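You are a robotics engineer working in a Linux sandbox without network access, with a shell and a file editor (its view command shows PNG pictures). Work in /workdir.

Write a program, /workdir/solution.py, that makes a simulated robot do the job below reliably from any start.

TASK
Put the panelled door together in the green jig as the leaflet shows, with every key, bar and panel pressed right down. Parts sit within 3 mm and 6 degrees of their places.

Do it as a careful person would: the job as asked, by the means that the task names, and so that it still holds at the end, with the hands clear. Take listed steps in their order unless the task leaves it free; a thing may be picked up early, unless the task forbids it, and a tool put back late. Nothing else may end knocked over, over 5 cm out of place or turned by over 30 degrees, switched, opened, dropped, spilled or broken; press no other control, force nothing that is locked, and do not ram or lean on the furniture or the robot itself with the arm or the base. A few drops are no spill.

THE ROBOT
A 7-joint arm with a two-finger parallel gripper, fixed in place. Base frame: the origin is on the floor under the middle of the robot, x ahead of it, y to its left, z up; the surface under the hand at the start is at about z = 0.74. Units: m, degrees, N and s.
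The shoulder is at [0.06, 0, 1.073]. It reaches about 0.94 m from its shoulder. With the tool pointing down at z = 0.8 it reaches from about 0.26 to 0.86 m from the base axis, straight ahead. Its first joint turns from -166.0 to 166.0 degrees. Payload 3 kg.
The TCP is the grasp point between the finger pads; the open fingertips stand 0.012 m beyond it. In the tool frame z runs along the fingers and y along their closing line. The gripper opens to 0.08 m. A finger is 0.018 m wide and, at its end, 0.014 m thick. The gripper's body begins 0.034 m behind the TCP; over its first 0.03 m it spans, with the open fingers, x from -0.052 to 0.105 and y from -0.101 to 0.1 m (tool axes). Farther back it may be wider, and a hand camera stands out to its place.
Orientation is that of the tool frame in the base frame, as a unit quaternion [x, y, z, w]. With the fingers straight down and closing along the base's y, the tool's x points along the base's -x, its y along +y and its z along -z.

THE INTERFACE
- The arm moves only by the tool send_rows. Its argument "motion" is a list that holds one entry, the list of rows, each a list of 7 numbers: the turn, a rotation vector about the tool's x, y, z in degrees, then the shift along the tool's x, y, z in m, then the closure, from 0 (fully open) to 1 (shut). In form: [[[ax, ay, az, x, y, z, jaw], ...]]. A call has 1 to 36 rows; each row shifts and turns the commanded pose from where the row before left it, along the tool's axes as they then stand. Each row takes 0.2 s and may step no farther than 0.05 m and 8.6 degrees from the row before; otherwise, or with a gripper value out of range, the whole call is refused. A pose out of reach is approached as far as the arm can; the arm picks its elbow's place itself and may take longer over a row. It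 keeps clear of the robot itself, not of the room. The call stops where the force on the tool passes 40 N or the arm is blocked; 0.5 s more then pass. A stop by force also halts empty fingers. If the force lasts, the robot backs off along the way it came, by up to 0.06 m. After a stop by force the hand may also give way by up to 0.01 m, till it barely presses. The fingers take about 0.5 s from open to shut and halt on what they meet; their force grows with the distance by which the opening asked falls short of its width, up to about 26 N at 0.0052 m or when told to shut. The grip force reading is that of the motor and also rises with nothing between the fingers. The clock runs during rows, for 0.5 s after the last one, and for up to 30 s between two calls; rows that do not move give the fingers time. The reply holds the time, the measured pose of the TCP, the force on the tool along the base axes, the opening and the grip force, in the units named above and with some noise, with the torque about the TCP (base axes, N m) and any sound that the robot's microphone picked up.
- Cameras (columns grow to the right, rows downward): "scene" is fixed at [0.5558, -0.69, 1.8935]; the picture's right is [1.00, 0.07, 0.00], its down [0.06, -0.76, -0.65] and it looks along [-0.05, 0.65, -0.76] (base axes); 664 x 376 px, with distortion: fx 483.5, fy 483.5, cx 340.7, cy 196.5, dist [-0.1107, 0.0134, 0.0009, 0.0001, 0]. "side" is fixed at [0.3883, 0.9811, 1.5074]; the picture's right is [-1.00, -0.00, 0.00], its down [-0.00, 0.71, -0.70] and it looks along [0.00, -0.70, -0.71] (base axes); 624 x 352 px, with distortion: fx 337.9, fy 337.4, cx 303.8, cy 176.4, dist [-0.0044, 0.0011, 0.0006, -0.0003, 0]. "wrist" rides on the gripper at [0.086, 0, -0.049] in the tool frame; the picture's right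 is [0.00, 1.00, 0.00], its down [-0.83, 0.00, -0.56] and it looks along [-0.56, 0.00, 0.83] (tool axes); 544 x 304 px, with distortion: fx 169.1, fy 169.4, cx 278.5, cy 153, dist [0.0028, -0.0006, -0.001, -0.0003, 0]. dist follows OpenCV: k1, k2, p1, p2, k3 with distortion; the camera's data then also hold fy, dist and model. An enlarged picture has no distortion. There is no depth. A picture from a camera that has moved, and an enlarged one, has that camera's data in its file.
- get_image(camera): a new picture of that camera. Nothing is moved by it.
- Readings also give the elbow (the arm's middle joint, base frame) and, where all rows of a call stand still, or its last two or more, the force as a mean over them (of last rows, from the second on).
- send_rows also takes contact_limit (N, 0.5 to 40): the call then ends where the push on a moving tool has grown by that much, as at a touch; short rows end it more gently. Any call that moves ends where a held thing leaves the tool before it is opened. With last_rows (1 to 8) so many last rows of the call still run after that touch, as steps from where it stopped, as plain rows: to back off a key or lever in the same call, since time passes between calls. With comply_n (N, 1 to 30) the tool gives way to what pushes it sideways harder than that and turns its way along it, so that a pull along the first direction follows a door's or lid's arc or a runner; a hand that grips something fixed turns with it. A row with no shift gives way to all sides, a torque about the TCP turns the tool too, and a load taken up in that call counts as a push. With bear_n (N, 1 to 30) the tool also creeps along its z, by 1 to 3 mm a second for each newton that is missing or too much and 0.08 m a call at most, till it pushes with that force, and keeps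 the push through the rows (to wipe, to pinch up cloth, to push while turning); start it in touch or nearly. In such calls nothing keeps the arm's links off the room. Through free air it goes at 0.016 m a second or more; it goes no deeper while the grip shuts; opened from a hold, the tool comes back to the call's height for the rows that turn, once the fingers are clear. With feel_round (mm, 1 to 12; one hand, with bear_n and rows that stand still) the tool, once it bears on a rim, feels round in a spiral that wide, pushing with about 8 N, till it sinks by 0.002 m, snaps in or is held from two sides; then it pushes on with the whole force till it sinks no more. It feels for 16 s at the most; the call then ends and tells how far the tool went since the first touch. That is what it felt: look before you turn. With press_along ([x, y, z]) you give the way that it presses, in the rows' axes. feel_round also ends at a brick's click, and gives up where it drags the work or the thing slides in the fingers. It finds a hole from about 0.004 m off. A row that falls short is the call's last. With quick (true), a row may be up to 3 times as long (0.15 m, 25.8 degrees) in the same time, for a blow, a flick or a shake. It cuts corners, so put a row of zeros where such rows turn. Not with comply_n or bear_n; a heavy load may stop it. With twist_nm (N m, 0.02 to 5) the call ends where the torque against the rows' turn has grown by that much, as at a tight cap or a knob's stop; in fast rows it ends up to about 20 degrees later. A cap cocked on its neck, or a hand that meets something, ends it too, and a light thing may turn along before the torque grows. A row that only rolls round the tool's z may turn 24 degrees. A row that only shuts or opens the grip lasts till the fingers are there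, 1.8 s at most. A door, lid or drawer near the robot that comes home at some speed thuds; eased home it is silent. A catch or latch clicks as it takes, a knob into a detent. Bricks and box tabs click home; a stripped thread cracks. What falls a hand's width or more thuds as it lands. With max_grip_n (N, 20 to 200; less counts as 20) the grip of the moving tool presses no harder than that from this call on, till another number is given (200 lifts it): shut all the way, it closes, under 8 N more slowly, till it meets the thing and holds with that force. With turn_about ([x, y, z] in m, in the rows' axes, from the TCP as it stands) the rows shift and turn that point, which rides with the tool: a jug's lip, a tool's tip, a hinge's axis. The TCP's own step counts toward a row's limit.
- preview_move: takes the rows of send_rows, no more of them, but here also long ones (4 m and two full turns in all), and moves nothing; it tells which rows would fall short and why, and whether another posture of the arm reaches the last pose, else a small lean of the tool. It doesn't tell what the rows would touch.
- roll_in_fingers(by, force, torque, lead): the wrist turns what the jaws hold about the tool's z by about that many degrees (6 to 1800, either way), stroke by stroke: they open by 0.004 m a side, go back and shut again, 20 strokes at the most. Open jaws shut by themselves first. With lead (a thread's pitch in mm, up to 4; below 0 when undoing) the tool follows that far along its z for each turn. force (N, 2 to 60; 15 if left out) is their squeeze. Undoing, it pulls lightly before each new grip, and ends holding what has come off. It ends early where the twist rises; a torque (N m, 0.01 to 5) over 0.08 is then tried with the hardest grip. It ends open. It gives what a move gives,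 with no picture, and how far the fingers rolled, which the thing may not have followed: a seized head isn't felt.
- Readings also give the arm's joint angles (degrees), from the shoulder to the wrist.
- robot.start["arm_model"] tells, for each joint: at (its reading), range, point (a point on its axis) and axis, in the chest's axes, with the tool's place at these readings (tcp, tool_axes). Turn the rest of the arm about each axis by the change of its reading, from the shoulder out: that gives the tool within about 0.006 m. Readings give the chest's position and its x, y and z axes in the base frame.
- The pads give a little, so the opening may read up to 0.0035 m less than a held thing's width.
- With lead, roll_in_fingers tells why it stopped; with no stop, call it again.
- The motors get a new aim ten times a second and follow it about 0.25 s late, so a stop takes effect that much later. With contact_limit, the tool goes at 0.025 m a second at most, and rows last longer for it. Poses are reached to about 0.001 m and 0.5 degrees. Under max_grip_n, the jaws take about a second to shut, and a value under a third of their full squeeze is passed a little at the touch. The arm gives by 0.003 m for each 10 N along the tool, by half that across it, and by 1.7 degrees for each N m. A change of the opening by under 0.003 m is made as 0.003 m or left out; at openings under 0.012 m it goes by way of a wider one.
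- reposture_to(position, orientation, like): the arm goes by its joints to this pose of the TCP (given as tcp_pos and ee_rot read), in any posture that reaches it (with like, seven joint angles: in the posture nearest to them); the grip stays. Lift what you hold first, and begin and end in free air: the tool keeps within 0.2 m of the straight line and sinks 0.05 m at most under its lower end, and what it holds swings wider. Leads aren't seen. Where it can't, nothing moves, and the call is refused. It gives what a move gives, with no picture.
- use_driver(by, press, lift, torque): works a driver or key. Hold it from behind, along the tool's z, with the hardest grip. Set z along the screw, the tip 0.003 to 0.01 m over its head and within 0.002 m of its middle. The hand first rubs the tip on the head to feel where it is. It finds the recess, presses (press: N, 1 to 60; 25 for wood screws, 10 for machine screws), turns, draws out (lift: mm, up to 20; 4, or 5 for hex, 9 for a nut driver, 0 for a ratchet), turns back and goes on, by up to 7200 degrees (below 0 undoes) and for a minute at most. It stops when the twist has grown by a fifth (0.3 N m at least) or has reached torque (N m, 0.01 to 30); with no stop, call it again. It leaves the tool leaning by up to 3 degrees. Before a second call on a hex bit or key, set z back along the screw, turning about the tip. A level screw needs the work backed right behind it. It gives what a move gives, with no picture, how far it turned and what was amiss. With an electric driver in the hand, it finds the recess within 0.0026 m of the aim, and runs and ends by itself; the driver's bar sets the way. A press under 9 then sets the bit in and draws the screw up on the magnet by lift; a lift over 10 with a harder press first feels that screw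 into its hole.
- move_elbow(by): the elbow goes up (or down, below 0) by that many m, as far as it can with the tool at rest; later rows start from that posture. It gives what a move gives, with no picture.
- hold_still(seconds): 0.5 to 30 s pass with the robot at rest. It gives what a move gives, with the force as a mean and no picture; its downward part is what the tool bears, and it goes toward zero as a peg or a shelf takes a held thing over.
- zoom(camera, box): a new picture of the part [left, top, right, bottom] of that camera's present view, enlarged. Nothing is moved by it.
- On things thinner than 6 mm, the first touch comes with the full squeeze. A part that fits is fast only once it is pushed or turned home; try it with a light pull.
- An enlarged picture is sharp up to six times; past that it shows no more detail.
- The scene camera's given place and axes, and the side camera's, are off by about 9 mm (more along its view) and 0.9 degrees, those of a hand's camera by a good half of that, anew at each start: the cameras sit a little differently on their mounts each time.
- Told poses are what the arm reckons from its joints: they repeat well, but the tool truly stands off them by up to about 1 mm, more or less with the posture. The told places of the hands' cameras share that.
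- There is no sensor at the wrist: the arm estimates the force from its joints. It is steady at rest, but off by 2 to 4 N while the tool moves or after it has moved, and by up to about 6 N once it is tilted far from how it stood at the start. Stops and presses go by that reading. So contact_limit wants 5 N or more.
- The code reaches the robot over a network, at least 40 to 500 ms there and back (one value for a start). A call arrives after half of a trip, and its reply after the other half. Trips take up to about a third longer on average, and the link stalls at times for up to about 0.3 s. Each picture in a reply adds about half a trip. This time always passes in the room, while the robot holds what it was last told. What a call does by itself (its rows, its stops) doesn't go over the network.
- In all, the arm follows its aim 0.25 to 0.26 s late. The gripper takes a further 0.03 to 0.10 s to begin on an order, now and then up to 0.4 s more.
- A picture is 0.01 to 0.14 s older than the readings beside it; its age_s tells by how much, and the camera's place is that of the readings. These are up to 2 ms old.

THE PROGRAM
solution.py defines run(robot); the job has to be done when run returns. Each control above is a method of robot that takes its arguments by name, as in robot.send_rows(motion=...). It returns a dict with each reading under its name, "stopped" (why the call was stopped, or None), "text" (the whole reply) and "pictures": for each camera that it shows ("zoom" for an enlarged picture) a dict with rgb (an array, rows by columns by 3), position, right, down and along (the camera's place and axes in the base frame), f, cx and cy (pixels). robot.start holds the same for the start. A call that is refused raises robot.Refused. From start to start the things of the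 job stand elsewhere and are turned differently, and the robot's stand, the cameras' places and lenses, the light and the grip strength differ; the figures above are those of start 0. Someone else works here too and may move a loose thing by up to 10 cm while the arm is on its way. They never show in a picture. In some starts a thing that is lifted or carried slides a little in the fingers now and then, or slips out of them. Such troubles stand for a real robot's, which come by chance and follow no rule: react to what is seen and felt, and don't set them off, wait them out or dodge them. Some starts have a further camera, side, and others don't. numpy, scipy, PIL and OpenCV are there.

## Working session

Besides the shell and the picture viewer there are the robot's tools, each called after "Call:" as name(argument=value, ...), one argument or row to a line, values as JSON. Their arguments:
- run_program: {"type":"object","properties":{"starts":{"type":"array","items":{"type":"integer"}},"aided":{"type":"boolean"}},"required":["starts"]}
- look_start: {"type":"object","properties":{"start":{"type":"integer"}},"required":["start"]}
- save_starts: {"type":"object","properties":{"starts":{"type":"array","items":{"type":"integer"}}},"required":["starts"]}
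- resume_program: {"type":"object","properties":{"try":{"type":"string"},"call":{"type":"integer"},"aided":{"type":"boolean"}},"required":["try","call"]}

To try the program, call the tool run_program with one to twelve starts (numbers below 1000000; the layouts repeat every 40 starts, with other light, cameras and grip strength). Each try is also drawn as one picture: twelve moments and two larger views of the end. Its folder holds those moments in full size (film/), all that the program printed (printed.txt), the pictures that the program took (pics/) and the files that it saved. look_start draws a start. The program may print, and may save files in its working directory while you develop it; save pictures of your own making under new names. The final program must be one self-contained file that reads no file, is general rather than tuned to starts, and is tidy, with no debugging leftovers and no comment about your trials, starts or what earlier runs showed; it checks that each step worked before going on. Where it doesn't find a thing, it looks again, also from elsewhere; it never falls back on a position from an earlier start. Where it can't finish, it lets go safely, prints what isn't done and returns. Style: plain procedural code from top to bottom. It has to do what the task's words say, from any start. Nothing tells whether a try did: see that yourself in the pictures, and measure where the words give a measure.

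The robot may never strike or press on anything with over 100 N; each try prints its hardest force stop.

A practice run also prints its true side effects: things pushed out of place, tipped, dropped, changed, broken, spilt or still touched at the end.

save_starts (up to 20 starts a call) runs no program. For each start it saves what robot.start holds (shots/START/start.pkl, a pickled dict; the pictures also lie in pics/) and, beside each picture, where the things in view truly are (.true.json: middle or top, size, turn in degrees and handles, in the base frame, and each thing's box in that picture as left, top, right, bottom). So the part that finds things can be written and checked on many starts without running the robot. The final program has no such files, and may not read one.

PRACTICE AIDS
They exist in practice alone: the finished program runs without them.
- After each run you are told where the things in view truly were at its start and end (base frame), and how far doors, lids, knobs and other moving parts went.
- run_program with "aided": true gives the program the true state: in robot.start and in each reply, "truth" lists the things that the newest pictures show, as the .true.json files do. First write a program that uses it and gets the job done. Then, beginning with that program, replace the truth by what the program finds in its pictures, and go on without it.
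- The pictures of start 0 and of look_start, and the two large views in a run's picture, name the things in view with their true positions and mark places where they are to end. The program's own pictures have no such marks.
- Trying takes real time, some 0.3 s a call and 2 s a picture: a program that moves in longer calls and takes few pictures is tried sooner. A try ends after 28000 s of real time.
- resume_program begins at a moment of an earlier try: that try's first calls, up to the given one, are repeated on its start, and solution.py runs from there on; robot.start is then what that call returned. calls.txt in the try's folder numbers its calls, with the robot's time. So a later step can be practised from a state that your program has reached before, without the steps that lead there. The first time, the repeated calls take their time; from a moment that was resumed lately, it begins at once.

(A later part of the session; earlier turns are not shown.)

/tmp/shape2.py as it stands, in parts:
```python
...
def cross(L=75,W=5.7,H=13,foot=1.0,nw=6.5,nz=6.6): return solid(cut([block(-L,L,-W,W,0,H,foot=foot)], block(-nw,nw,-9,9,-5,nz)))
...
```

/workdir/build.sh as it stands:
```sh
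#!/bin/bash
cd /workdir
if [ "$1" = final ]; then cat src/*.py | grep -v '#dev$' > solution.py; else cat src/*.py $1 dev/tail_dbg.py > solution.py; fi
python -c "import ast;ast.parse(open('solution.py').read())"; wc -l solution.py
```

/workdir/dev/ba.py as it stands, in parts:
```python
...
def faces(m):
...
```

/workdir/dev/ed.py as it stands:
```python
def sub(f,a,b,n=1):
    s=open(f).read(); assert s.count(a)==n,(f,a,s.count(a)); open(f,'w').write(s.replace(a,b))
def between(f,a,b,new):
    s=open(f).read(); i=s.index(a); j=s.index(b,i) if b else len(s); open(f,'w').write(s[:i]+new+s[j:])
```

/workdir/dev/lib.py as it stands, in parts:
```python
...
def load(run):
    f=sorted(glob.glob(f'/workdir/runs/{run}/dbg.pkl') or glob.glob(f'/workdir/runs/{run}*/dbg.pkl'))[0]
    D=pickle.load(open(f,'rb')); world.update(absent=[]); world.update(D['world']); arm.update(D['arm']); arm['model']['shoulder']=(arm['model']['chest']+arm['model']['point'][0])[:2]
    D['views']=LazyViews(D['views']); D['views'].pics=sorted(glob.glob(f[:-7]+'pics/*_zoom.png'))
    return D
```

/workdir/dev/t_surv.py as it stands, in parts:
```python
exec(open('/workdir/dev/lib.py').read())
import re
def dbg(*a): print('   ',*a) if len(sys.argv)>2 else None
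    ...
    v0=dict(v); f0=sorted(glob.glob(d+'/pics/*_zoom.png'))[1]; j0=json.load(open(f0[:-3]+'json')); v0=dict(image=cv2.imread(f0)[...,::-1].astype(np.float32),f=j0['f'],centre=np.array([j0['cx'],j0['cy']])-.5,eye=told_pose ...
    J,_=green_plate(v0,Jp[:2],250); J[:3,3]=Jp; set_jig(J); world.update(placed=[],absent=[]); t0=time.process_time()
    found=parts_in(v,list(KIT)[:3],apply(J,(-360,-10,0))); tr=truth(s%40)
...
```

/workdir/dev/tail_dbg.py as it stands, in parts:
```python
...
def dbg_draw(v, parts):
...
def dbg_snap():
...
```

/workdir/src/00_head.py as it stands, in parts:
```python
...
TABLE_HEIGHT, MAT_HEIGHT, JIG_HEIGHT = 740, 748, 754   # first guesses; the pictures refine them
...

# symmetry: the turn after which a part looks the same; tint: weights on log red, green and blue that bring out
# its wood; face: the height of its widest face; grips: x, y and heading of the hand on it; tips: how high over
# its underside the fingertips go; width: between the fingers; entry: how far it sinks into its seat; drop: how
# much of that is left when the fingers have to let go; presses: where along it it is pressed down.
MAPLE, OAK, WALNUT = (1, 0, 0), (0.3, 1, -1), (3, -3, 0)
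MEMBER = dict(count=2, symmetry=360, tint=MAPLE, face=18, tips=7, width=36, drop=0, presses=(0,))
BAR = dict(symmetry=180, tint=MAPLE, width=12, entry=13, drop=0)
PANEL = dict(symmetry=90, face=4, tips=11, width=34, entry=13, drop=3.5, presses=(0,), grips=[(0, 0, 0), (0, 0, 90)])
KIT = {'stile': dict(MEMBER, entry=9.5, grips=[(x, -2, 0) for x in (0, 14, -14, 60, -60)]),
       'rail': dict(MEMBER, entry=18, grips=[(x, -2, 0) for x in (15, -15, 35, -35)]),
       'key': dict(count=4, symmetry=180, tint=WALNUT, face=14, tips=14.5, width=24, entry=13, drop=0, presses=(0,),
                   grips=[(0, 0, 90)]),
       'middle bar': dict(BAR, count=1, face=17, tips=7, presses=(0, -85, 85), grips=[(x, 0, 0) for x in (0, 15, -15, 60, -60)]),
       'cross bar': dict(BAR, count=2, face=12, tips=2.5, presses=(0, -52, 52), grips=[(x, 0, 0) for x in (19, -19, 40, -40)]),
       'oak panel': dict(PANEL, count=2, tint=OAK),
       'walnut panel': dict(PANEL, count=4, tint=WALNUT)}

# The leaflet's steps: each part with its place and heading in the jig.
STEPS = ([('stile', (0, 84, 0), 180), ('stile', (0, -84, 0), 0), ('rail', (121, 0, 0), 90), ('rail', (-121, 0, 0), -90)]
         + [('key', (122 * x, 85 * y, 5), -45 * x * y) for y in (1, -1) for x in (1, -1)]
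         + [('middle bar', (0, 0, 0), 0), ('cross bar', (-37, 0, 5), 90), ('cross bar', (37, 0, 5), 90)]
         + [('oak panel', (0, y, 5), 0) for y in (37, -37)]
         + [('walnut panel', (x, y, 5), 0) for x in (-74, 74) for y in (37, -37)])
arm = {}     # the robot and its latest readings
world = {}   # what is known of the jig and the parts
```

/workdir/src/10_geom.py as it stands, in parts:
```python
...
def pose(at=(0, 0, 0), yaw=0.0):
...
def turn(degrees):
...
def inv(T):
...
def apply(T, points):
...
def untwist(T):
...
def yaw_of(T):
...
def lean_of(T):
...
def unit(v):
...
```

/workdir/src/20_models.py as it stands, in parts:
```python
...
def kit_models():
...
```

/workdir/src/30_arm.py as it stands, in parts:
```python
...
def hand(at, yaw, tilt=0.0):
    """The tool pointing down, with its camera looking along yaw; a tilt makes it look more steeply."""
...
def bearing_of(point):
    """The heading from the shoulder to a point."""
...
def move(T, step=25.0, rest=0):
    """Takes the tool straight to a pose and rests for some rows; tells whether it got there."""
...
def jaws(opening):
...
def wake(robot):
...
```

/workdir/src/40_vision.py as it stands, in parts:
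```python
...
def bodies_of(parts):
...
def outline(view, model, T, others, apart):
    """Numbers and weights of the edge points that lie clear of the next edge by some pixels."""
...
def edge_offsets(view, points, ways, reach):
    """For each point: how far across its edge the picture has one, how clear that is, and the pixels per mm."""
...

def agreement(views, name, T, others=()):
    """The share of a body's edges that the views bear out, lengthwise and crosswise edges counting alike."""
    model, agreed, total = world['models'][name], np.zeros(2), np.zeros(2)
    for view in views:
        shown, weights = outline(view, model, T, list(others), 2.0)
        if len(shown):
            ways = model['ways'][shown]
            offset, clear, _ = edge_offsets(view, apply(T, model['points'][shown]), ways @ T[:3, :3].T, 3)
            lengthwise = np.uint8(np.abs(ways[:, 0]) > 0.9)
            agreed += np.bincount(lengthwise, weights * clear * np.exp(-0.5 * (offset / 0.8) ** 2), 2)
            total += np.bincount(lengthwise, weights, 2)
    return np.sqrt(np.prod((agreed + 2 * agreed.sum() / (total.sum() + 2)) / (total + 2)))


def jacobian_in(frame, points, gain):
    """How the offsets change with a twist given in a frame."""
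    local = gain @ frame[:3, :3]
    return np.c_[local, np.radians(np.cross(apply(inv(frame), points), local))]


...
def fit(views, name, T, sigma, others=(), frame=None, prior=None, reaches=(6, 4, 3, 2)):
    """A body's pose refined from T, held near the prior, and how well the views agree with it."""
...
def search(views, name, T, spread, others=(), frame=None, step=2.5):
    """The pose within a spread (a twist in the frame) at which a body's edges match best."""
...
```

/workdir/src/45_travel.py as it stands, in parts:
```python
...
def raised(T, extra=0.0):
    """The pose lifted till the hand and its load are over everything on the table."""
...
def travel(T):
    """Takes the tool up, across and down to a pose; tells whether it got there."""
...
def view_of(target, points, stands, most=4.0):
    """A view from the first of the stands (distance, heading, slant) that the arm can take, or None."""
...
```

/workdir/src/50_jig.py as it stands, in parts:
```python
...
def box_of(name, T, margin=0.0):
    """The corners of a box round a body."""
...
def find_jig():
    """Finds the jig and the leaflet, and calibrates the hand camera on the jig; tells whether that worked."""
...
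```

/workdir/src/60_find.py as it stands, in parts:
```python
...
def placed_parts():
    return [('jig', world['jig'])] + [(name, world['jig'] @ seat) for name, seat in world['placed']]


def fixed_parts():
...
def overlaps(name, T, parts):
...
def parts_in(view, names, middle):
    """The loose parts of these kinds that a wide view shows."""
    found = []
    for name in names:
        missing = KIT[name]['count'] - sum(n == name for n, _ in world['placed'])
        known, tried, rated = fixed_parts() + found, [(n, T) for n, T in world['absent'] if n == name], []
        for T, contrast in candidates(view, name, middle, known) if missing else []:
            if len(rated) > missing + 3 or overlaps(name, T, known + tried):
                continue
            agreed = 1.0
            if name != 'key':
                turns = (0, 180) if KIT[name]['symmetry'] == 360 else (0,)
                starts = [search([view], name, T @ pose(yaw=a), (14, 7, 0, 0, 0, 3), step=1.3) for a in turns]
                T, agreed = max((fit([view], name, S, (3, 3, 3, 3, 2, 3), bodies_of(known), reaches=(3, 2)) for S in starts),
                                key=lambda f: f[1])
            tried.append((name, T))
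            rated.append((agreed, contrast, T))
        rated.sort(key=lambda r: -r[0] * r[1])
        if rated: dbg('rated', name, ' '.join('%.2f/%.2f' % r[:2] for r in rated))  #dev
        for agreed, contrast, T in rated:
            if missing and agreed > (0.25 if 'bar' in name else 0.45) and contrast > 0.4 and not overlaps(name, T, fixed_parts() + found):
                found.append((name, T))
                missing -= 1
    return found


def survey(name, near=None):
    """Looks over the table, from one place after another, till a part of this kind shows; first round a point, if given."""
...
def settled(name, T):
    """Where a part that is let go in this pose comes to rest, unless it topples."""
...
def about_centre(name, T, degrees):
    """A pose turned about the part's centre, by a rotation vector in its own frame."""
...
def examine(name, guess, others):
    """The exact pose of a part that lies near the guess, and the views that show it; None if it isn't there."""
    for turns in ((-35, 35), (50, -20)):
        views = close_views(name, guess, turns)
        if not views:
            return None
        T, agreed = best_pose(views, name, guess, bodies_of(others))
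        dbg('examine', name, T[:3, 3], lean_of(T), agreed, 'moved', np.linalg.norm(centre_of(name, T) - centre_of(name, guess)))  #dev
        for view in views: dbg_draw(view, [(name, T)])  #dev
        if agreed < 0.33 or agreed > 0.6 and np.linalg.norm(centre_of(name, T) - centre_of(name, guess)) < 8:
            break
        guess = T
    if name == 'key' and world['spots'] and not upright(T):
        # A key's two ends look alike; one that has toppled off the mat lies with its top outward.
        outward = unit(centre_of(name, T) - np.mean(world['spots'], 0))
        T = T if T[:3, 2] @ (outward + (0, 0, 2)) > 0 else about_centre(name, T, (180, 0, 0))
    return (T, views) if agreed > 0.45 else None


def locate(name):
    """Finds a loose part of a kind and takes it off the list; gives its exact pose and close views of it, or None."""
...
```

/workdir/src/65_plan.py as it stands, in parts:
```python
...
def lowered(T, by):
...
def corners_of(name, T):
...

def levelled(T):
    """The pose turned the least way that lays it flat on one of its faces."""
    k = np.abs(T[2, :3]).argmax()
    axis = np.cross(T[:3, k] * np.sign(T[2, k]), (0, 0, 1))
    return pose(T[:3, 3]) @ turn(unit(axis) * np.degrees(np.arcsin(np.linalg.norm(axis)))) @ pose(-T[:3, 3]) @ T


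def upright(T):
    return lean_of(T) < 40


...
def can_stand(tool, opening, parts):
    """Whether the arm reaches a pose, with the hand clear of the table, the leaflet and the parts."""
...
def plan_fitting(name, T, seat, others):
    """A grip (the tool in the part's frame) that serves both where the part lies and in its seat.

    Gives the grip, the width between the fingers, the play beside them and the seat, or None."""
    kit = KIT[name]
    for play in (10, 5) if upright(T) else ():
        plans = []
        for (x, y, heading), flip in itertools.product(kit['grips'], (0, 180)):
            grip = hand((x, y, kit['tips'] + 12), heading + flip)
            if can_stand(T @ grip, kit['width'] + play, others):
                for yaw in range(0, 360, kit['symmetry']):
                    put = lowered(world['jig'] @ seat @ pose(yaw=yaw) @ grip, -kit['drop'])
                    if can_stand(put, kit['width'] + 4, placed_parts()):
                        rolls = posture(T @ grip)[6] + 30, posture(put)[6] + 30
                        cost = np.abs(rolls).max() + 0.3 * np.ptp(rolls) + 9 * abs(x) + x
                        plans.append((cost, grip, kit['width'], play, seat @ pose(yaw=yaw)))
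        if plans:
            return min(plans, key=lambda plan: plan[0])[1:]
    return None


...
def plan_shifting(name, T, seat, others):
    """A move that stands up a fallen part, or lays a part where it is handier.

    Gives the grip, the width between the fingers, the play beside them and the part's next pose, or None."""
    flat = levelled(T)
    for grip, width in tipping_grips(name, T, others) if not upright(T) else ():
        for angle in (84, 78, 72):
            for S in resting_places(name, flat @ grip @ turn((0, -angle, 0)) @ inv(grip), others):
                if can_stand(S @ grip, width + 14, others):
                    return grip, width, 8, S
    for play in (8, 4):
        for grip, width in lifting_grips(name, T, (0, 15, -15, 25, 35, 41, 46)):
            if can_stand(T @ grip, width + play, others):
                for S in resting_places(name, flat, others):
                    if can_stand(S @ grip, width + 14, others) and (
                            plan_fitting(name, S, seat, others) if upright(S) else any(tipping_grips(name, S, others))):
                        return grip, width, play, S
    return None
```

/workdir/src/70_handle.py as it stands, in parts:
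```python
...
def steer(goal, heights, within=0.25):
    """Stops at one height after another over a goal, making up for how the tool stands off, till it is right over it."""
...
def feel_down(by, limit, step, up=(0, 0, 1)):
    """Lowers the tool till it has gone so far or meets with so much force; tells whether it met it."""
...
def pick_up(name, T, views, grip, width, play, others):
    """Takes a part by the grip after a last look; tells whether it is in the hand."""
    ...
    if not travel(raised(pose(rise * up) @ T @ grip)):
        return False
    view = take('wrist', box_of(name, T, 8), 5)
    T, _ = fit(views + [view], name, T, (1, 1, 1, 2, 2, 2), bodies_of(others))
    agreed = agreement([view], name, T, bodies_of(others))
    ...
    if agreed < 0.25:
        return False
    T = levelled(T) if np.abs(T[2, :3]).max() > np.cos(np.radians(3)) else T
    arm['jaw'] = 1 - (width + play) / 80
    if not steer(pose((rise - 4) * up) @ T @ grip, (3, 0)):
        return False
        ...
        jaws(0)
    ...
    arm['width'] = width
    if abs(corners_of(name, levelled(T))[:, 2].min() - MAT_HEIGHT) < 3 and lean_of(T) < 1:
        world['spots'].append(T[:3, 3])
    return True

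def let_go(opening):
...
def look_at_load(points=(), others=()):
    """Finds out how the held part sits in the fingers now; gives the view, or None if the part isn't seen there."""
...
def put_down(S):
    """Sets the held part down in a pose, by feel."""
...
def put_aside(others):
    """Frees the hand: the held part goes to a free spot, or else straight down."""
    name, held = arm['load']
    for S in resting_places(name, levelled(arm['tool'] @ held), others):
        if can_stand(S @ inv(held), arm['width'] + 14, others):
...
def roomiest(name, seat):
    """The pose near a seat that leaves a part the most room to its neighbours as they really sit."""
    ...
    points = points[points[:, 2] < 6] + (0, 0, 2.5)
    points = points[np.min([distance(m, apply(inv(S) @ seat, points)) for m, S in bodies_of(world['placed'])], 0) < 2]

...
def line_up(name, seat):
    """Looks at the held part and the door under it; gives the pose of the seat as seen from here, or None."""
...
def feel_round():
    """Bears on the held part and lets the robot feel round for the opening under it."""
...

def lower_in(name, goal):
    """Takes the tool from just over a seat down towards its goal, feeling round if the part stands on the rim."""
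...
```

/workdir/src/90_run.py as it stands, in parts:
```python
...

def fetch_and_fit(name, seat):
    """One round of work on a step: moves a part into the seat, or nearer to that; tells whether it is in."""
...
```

View /tmp/a.png

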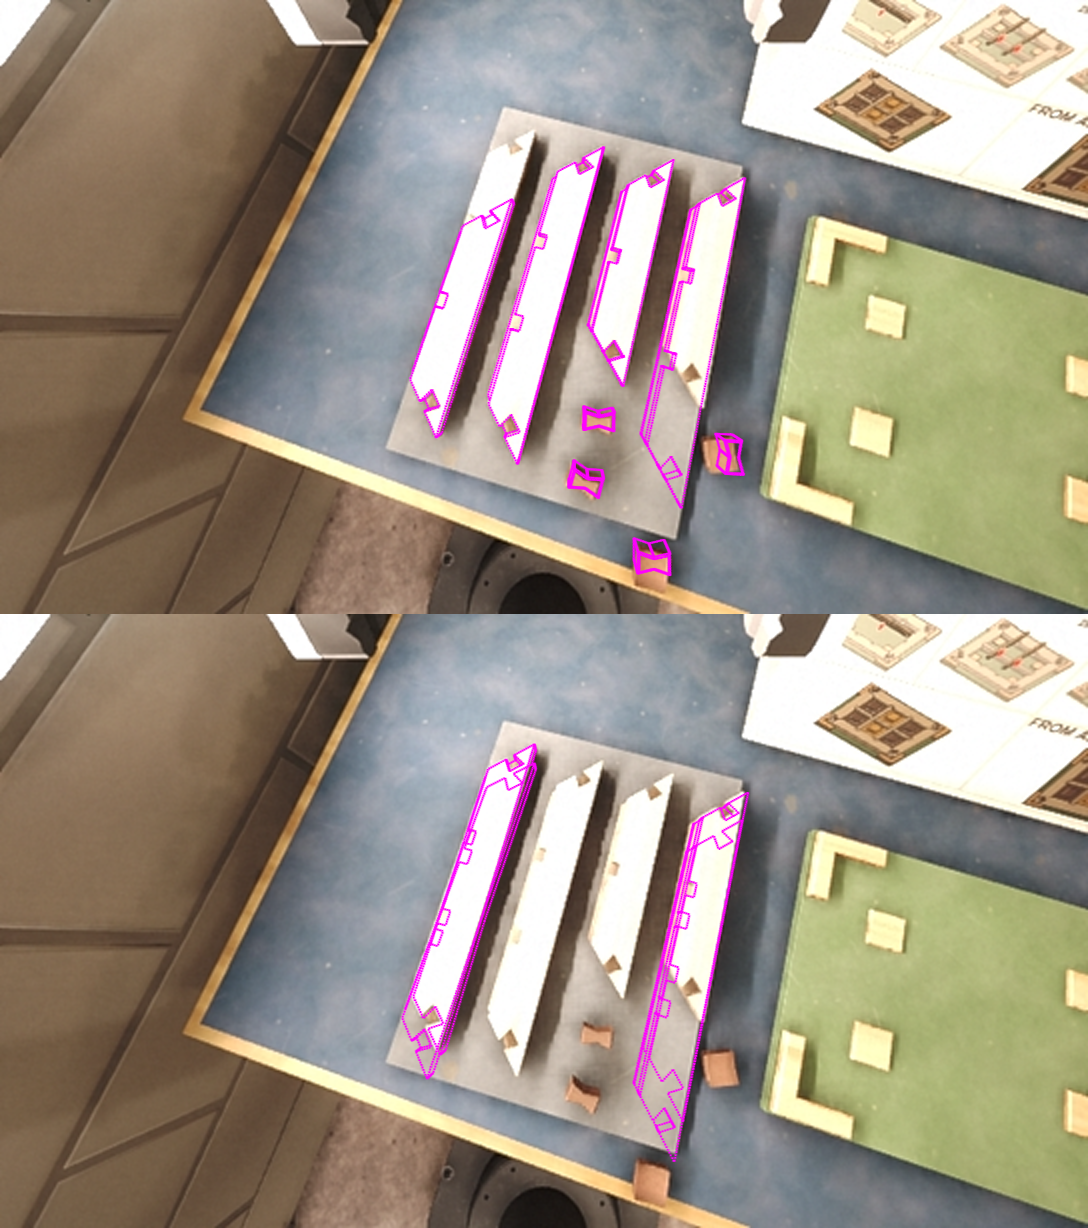

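```bash
cd /workdir && python - <<'E'
exec(open('dev/ed.py').read())
between('src/00_head.py','# symmetry:','# The leaflet','''# symmetry: the turn after which a part looks the same; tint: weights on log red, green and blue that bring out
# its wood; face: the height of its widest face; glimpse: the least agreement of edges and contrast of colour in a
# wide view; sure: the least agreement in close views; grips: x, y and heading of the hand on it; tips: how high
# over its underside the fingertips go; width: between the fingers; entry: how far it sinks into its seat; floor:
# how high over the jig the fingertips have to stay; presses: where along it it is pressed down.
MAPLE, OAK, WALNUT = (1, 0, 0), (0.3, 1, -1), (3, -3, 0)
MEMBER = dict(count=2, symmetry=360, tint=MAPLE, face=18, glimpse=(0.45, 0.2), sure=0.55, tips=7, width=36, floor=0, presses=(0,))
BAR = dict(symmetry=180, tint=MAPLE, glimpse=(0.25, 0.25), sure=0.5, width=12, entry=13, floor=0)
PANEL = dict(symmetry=90, face=4, glimpse=(0.45, 0.4), sure=0.45, grips=[(0, 0, 0), (0, 0, 90)], tips=11, width=34, entry=13,
             floor=19.5, presses=(0,))
KIT = {'stile': dict(MEMBER, entry=9.5, grips=[(x, -2, 0) for x in (0, 14, -14, 60, -60)]),
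       'rail': dict(MEMBER, entry=18, grips=[(x, -2, 0) for x in (15, -15, 35, -35)]),
       'key': dict(count=4, symmetry=180, tint=WALNUT, face=14, glimpse=(0, 0.4), sure=0.45, grips=[(0, 0, 90)], tips=14.5,
                   width=24, entry=13, floor=0, presses=(0,)),
       'middle bar': dict(BAR, count=1, face=17, tips=7, presses=(0, -85, 85), grips=[(x, 0, 0) for x in (0, 15, -15, 60, -60)]),
       'cross bar': dict(BAR, count=2, face=12, tips=2.5, presses=(0, -52, 52), grips=[(x, 0, 0) for x in (19, -19, 40, -40)]),
       'oak panel': dict(PANEL, count=2, tint=OAK),
       'walnut panel': dict(PANEL, count=4, tint=WALNUT)}

''')
between('src/40_vision.py','def agreement','def jacobian_in','''def agreement(views, name, T, others=()):
    """The share of a body's edges that the views bear out; its long edges and those at either end count alike."""
    model, agreed, total = world['models'][name], np.zeros(3), np.zeros(3)
    for view in views:
        shown, weights = outline(view, model, T, list(others), 2.0)
        if len(shown):
            points, ways = model['points'][shown], model['ways'][shown]
            offset, clear, _ = edge_offsets(view, apply(T, points), ways @ T[:3, :3].T, 3)
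            group = np.where(np.abs(ways[:, 0]) > 0.9, 2, points[:, 0] > 0)
            agreed += np.bincount(group, weights * clear * np.exp(-0.5 * (offset / 0.8) ** 2), 3)
            total += np.bincount(group, weights, 3)
    return np.cbrt(np.prod((agreed + 2 * agreed.sum() / (total.sum() + 2)) / (total + 2)))


''')
f='src/60_find.py'
sub(f,"for name, seat in world['placed']]","for name, seat in world['placed'].values()]")
sub(f,"sum(n == name for n, _ in world['placed'])","sum(n == name for n, _ in placed_parts())")
sub(f,"starts = [search([view], name, T @ pose(yaw=a), (14, 7, 0, 0, 0, 3), step=1.3) for a in turns]",
      "spread = (10 + 0.16 * world['models'][name]['high'][0], 7, 0, 0, 0, 3)\n                starts = [search([view], name, T @ pose(yaw=a), spread, step=1.3) for a in turns]")
sub(f,"if missing and agreed > (0.25 if 'bar' in name else 0.45) and contrast > 0.4 and not overlaps(name, T, fixed_parts() + found):",
      "if missing and np.greater((agreed, contrast), KIT[name]['glimpse']).all() and not overlaps(name, T, fixed_parts() + found):")
sub(f,"return (T, views) if agreed > 0.45 else None","return (T, views) if agreed > KIT[name]['sure'] else None")
sub(f,"if agreed < 0.33 or agreed > 0.6 and","if agreed < 0.3 or agreed > KIT[name]['sure'] + 0.12 and")
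f='src/65_plan.py'
between(f,'def levelled','def upright','''def levelled(name, T):
    """A part's pose turned, about its centre, the least way that lays it flat on one of its faces."""
    k = np.abs(T[2, :3]).argmax()
    axis = np.cross(np.eye(3)[k] * np.sign(T[2, k]), T[2, :3])
    return about_centre(name, T, unit(axis) * np.degrees(np.arcsin(np.linalg.norm(axis))))


''')
sub(f,"""                    put = lowered(world['jig'] @ seat @ pose(yaw=yaw) @ grip, -kit['drop'])
""","""                    put = world['jig'] @ seat @ pose(yaw=yaw) @ grip
                    put[2, 3] = max(put[2, 3], world['jig'][2, 3] + kit['floor'] + 12)
""")
sub(f,"flat = levelled(T)","flat = levelled(name, T)")
f='src/70_handle.py'
sub(f,"    T = levelled(T) if np.abs(T[2, :3]).max() > np.cos(np.radians(3)) else T\n",
"    flat = np.abs(box_of(name, levelled(name, T)) - box_of(name, T)).max() < 1\n    T = levelled(name, T) if flat else T\n")
sub(f,"    if abs(corners_of(name, levelled(T))[:, 2].min() - MAT_HEIGHT) < 3 and lean_of(T) < 1:\n        world['spots'].append(T[:3, 3])",
      "    if flat and upright(T) and abs(T[2, 3] - MAT_HEIGHT) < 3:\n        world['spots'].append(T[:3, 3])")
sub(f,"levelled(arm['tool'] @ held)","levelled(name, arm['tool'] @ held)")
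sub(f,"bodies_of(world['placed'])","bodies_of(world['placed'].values())",2)
between(f,'def lower_in',None,'''def lower_in(name, goal, feeling):
    """Takes the tool from just over a seat down towards its goal; if asked, it feels round where the part stands on the rim."""
    kit = KIT[name]
    # A rail starts a little outward, so that it slides down between the mitres.
    outward = pose(-1.3 * (goal @ arm['load'][1])[:3, 1] * (name == 'rail'))
    if not steer(lowered(outward @ goal, -kit['entry']), (4.5, 3, 2, 3, 2)):
        return
    if name == 'rail' and not feel_down(arm['tool'][2, 3] - goal[2, 3] - 12.5, 8, 1.5):
        steer(goal, (12, 11.5, 11))
    if arm['load']:
        feel_down(arm['tool'][2, 3] - max(goal[2, 3] - 1.5, world['jig'][2, 3] + kit['floor'] + 12), 20, 1.5)
    if arm['load'] and feeling and not kit['floor'] and -3 < arm['tool'][2, 3] - goal[2, 3] - kit['entry'] < 1.5:
        feel_round()
    dbg('left', arm['tool'][2, 3] - goal[2, 3], untwist(inv(goal) @ arm['tool']))  #dev


def put_in(name, seat):
    """Lowers the held part into its seat and lets go of it there; tells whether it went in."""
    kit = KIT[name]
    for attempt in range(3):
        roomy = roomiest(name, seat)
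        target = world['jig'] @ roomy
        if not arm['load'] or not travel(raised(target @ inv(arm['load'][1]))) or not look_at_load():
            return False
        if not move(lowered(target @ inv(arm['load'][1]), -kit['entry'] - 6), 5, 2):
            return False
        target = line_up(name, roomy)
        if target is None:
            return False
        lower_in(name, target @ inv(arm['load'][1]), attempt > 0)
        view = look_at_load(box_of(name, target, 5), placed_parts())
        if not arm['load']:
            return False
        off = box_of(name, (view or arm)['tool'] @ arm['load'][1]) - box_of(name, target)
        dbg('off', np.abs(off).max(0))  #dev
        if off[:, 2].max() < kit['entry'] - 3.5 and np.abs(off[::2, :2]).max() < 2.5:
            let_go(kit['width'] + 6)
            return True
        move(lowered(arm['aim'], -kit['entry'] - 4), 4)
        check_door()
    return False


def press(name, seat):
    """Presses a part down with the shut fingertips; tells whether it sits right down."""
    kit, proud = KIT[name], []
    for x in kit['presses']:
        spot = apply(world['jig'] @ seat, (x, 0, world['models'][name]['high'][2] + 12))
        headings = np.r_[yaw_of(arm['aim'] @ turn((0, 180, 0))), bearing_of(spot) + np.array([0, 90, -90, 180])]
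        top = next((hand(spot, h) for h in headings if can_stand(hand(spot, h), 0, [])), None)
        if top is None or not travel(raised(top)):
            return False
        jaws(0)
        if arm['opening'] > 2:
            let_go(kit['width'] + 10)
            return False
        feel_down(arm['tool'][2, 3] - spot[2] + 14, 30, 1.8)
        proud.append(arm['tool'][2, 3] - spot[2])
        move(raised(top), 10)
    # Heights by touch differ a little from those by sight, alike for all parts.
    usual, allowed = (np.median(world['touches']), 1.2) if world['touches'] else (0, 2.2)
    dbg('press', np.array(proud), usual)  #dev
    down = np.abs(np.array(proud) - usual).max() < allowed
    world['touches'] += proud if down else []
    return down


def check_door():
    """Looks at the door and notes where the jig, which may slide, and the parts in it stand now."""
    J = world['jig']
    view = view_of(J[:3, 3], box_of('jig', J, 8), itertools.product((230, 270), yaw_of(J) + np.array([90, -90]), (8, 18)))
    if view is None:
        return
    load = bodies_of([(arm['load'][0], view['tool'] @ arm['load'][1])] if arm['load'] else [])
    for spread in ((5, 5, 0, 0, 0, 1.5), (30, 30, 0, 0, 0, 8)):
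        T = search([view], 'jig', J, spread, bodies_of(placed_parts()[1:]) + load, step=1.5)
        parts = bodies_of((name, T @ seat) for name, seat in world['placed'].values())
        T, agreed = fit([view], 'jig', T, (3, 3, 0.01, 0.001, 0.001, 1), parts + load, reaches=(3, 2))
        dbg('jig', agreed, untwist(inv(J) @ T)[[0, 1, 5]])  #dev
        if agreed > 0.6:
            world['jig'] = T
            break
    seen = []  #dev
    for step, (name, seat) in world['placed'].items():
        others = bodies_of([('jig', world['jig'])] + [(n, world['jig'] @ S) for n, S in world['placed'].values() if S is not seat])
        drawn = pose(STEPS[step][1], 45 * round(yaw_of(seat) / 45))
        T, agreed = fit([view], name, world['jig'] @ drawn, (0.5, 0.5, 0.01, 0.01, 0.01, 0.5), others + load, reaches=(3, 2))
        world['placed'][step] = (name, inv(world['jig']) @ T if agreed > 0.3 else drawn)
        seen.append(agreed)  #dev
    dbg('parts', np.array(seen)); dbg_draw(view, placed_parts())  #dev
''')
between('src/90_run.py','def fetch_and_fit',None,'''def fetch_and_fit(step):
    """One round of work on a step: moves a part into its seat, or nearer to that; tells whether it is in."""
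    dbg_snap()  #dev
    name, seat = STEPS[step][0], pose(*STEPS[step][1:])
    found = locate(name)
    if found is None:
        return False
    (T, views), others = found, placed_parts() + world['loose']
    S = min((seat @ pose(yaw=yaw) for yaw in range(0, 360, KIT[name]['symmetry'])),
            key=lambda S: np.abs(box_of(name, T) - box_of(name, world['jig'] @ S)).max())
    off = box_of(name, T) - box_of(name, world['jig'] @ S)
    if not (np.abs(off[::2, :2]).max() < 2 and off[:, 2].max() < 6 and press(name, S)):
        fitting = plan_fitting(name, T, seat, others)
        plan = fitting or plan_shifting(name, T, seat, others)
        dbg('plan', 'fit' if fitting else 'shift' if plan else None, plan and untwist(plan[0]), plan and plan[1:3])  #dev
        if plan is None:
            world['loose'].append((name, T))
            return False
        grip, width, play, S = plan
        if not pick_up(name, T, views, grip, width, play, others):
            survey(name, T[:3, 3])
            return False
        if not fitting:
            put_down(S)
        if not (fitting and put_in(name, S) and press(name, S)):
            if arm['load']:
                put_aside(others)
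            world['loose'].insert(0, (name, settled(name, levelled(name, arm['left']))))
            return False
    world['placed'][step] = (name, S)
    check_door()
    return True


def assemble():
    """Goes through the leaflet's steps, then presses all parts once more; tells whether all are in and down."""
    for step in range(len(STEPS)):
        dbg('=====', step, STEPS[step][0])  #dev
        if step not in world['placed'] and not any(fetch_and_fit(step) for _ in range(8)):
            return False
    for step, (name, seat) in sorted(world['placed'].items()):
        if not press(name, seat) and not press(name, seat):
            world['loose'].insert(0, (name, world['jig'] @ seat))
            del world['placed'][step]
    return len(world['placed']) == len(STEPS)


def run(robot):
    wake(robot)
    world.update(models=kit_models(), placed={}, loose=[], absent=[], spots=[], touches=[])
    if not find_jig():
        print('Not done: the jig was not found, so no part is in it.')
        return
    if not assemble() and not assemble():
        print('Not done:', ', '.join(name for step, (name, _, _) in enumerate(STEPS) if step not in world['placed']))
    move(raised(arm['aim'], 80))
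''')
s=open('dev/lib.py').read().replace("world.update(absent=[]); world.update(D['world']);","world.update(absent=[]); world.update(D['world']); world['placed']=world['placed'] if isinstance(world['placed'],dict) else dict(enumerate(world['placed']));"); open('dev/lib.py','w').write(s)
sub('dev/t_surv.py',"placed=[]","placed={}")
E
grep -n "drop\|levelled(" src/*.py | cut -c1-140; export OMP_NUM_THREADS=1;  timeout 500 python dev/t_surv.py "['017_start%d'%s for s in (23,36,3,6,7,8,11,14,15,18,32,35)]"; cat > /tmp/q.py <<'E'
exec(open('/workdir/dev/lib.py').read())
D=load('017_start14'); L=[l for l in D['log'] if not isinstance(l[2],str)]; out=[]
for a,b in zip(L,L[1:]):
    if b[0]=='reposture_to' and 'time' in a[2]:
        out.append((int(np.linalg.norm(np.array(a[2]['tcp_pos'])-b[2]['tcp_pos'])*1000),int(np.abs(np.array(a[2]['joint angles'])-b[2]['joint angles']).max()),round(b[2]['time']-a[2]['time'],1)))
print(sorted(out)[::2])
E
python /tmp/q.py
```

```text
src/65_plan.py:13:def levelled(name, T):
src/65_plan.py:107:    flat = levelled(name, T)
src/70_handle.py:43:    flat = np.abs(box_of(name, levelled(name, T)) - box_of(name, T)).max() < 1
src/70_handle.py:44:    T = levelled(name, T) if flat else T
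src/70_handle.py:104:    for S in resting_places(name, levelled(name, arm['tool'] @ held), others):
src/90_run.py:32:            world['loose'].insert(0, (name, settled(name, levelled(name, arm['left']))))
['position', 'right', 'down', 'along', 'f', 'cx', 'cy', 'age_s']
017_start23 3s [('s', 0), ('s', 1), ('r', 1), ('r', 0), ('k', 3), ('k', 13), ('k', 107), ('k', 2)]
017_start36 3s [('s', 2), ('s', 0), ('r', 0), ('r', 0), ('k', 2), ('k', 2), ('k', 46), ('k', 1)]
017_start3 3s [('s', 1), ('s', 1), ('r', 1), ('r', 0), ('k', 2), ('k', 3), ('k', 46), ('k', 0)]
017_start6 3s [('s', 1), ('s', 1), ('r', 0), ('r', 0), ('k', 9), ('k', 2), ('k', 45), ('k', 0)]
017_start7 3s [('s', 0), ('s', 1), ('r', 0), ('r', 0), ('k', 55), ('k', 11), ('k', 1), ('k', 0)]
017_start8 3s [('s', 1), ('s', 1), ('r', 1), ('r', 1), ('k', 1), ('k', 3), ('k', 44), ('k', 1)]
017_start11 3s [('s', 2), ('s', 0), ('r', 1), ('r', 1), ('k', 3), ('k', 11), ('k', 56), ('k', 0)]
017_start14 3s [('s', 2), ('s', 1), ('r', 1), ('r', 1), ('k', 1), ('k', 2), ('k', 50), ('k', 1)]
017_start15 3s [('s', 0), ('s', 0), ('r', 1), ('r', 1), ('k', 1), ('k', 41), ('k', 2), ('k', 0)]
017_start18 3s [('s', 1), ('s', 1), ('r', 2), ('r', 1), ('k', 3), ('k', 5), ('k', 49), ('k', 3)]
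017_start32 3s [('s', 2), ('s', 1), ('r', 0), ('r', 0), ('k', 3), ('k', 2), ('k', 46), ('k', 2)]
017_start35 3s [('s', 0), ('s', 1), ('r', 1), ('r', 1), ('k', 7), ('k', 45), ('k', 1), ('k', 1)]
[(0, 0, 1.0), (38, 85, 3.1), (45, 80, 2.9), (46, 15, 1.3), (46, 75, 2.8), (47, 16, 1.5), (48, 33, 1.8), (53, 155, 4.6), (63, 77, 2.7), (69, 23, 1.5), (86, 61, 2.5), (88, 14, 1.3), (99, 34, 6.8), (107, 78, 3.0), (108, 35, 2.5), (108, 76, 2.8), (110, 87, 3.1), (123, 32, 1.8), (125, 18, 2.2), (131, 69, 2.6), (138, 82, 3.0), (145, 38, 1.9), (160, 28, 31.5), (162, 34, 1.8), (164, 40, 1.9), (197, 70, 2.7), (277, 35, 2.6), (338, 93, 3.2), (355, 71, 3.0), (403, 59, 3.0), (432, 43, 3.0), (468, 57, 3.3), (513, 65, 3.0)]
```

```bash
cd /workdir && python - <<'E'
exec(open('dev/ed.py').read())
f='src/70_handle.py'
s=open(f).read()
if 'travel(raised(top))' in s:
    sub(f,"not travel(raised(top)):","not travel(raised(top, 6)):")
    sub(f,"move(raised(top), 10)","move(raised(top, 6), 10)")
E
./build.sh && sed -n '/^def press/,/^def check_door/p' src/70_handle.py | head -30; export OMP_NUM_THREADS=1; cat > /tmp/q.py <<'E'
exec(open('/workdir/dev/lib.py').read())
D=load('017_start32'); J0=world['jig']; P=dict(world['placed'])
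def dbg(*a): print(*['%.2f'%x if isinstance(x,float) else x for x in a])
for n,k in ((71,9),(80,10),(101,13),(110,13),(141,17)):
    world['placed']={i:P[i] for i in range(k)}; view_of=lambda *a: D['views'][n]; arm['load']=None; t0=time.process_time(); check_door(); print('  cpu %.1f'%(time.process_time()-t0))
E
timeout 300 python /tmp/q.py
```

```text
1444 solution.py
def press(name, seat):
    """Presses a part down with the shut fingertips; tells whether it sits right down."""
    kit, proud = KIT[name], []
    for x in kit['presses']:
        spot = apply(world['jig'] @ seat, (x, 0, world['models'][name]['high'][2] + 12))
        headings = np.r_[yaw_of(arm['aim'] @ turn((0, 180, 0))), bearing_of(spot) + np.array([0, 90, -90, 180])]
        top = next((hand(spot, h) for h in headings if can_stand(hand(spot, h), 0, [])), None)
        if top is None or not travel(raised(top, 6)):
            return False
        jaws(0)
        if arm['opening'] > 2:
            let_go(kit['width'] + 10)
            return False
        feel_down(arm['tool'][2, 3] - spot[2] + 14, 30, 1.8)
        proud.append(arm['tool'][2, 3] - spot[2])
        move(raised(top, 6), 10)
    # Heights by touch differ a little from those by sight, alike for all parts.
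    usual, allowed = (np.median(world['touches']), 1.2) if world['touches'] else (0, 2.2)
    dbg('press', np.array(proud), usual)  #dev
    down = np.abs(np.array(proud) - usual).max() < allowed
    world['touches'] += proud if down else []
    return down


def check_door():
jig 0.92 [-0.21  0.25  0.01]
parts [0.78 0.71 0.82 0.77 0.58 0.56 0.65 0.5  0.69]
  cpu 0.9
jig 0.92 [-1.63  0.04 -0.13]
parts [0.72 0.66 0.82 0.79 0.67 0.52 0.58 0.56 0.66 0.55]
  cpu 0.9
jig 0.90 [ 2.78 -0.19  0.13]
parts [0.72 0.74 0.77 0.78 0.54 0.54 0.54 0.41 0.7  0.63 0.2  0.41 0.67]
  cpu 1.2
jig 0.84 [-0.63  0.22  0.04]
parts [0.31 0.66 0.77 0.18 0.57 0.38 0.41 0.33 0.73 0.62 0.27 0.48 0.42]
  cpu 1.2
jig 0.95 [-2.77  0.56  0.07]
parts [0.85 0.82 0.88 0.41 0.55 0.32 0.69 0.31 0.74 0.44 0.53 0.59 0.66 0.18 0.44 0.44 0.54]
  cpu 1.7
```

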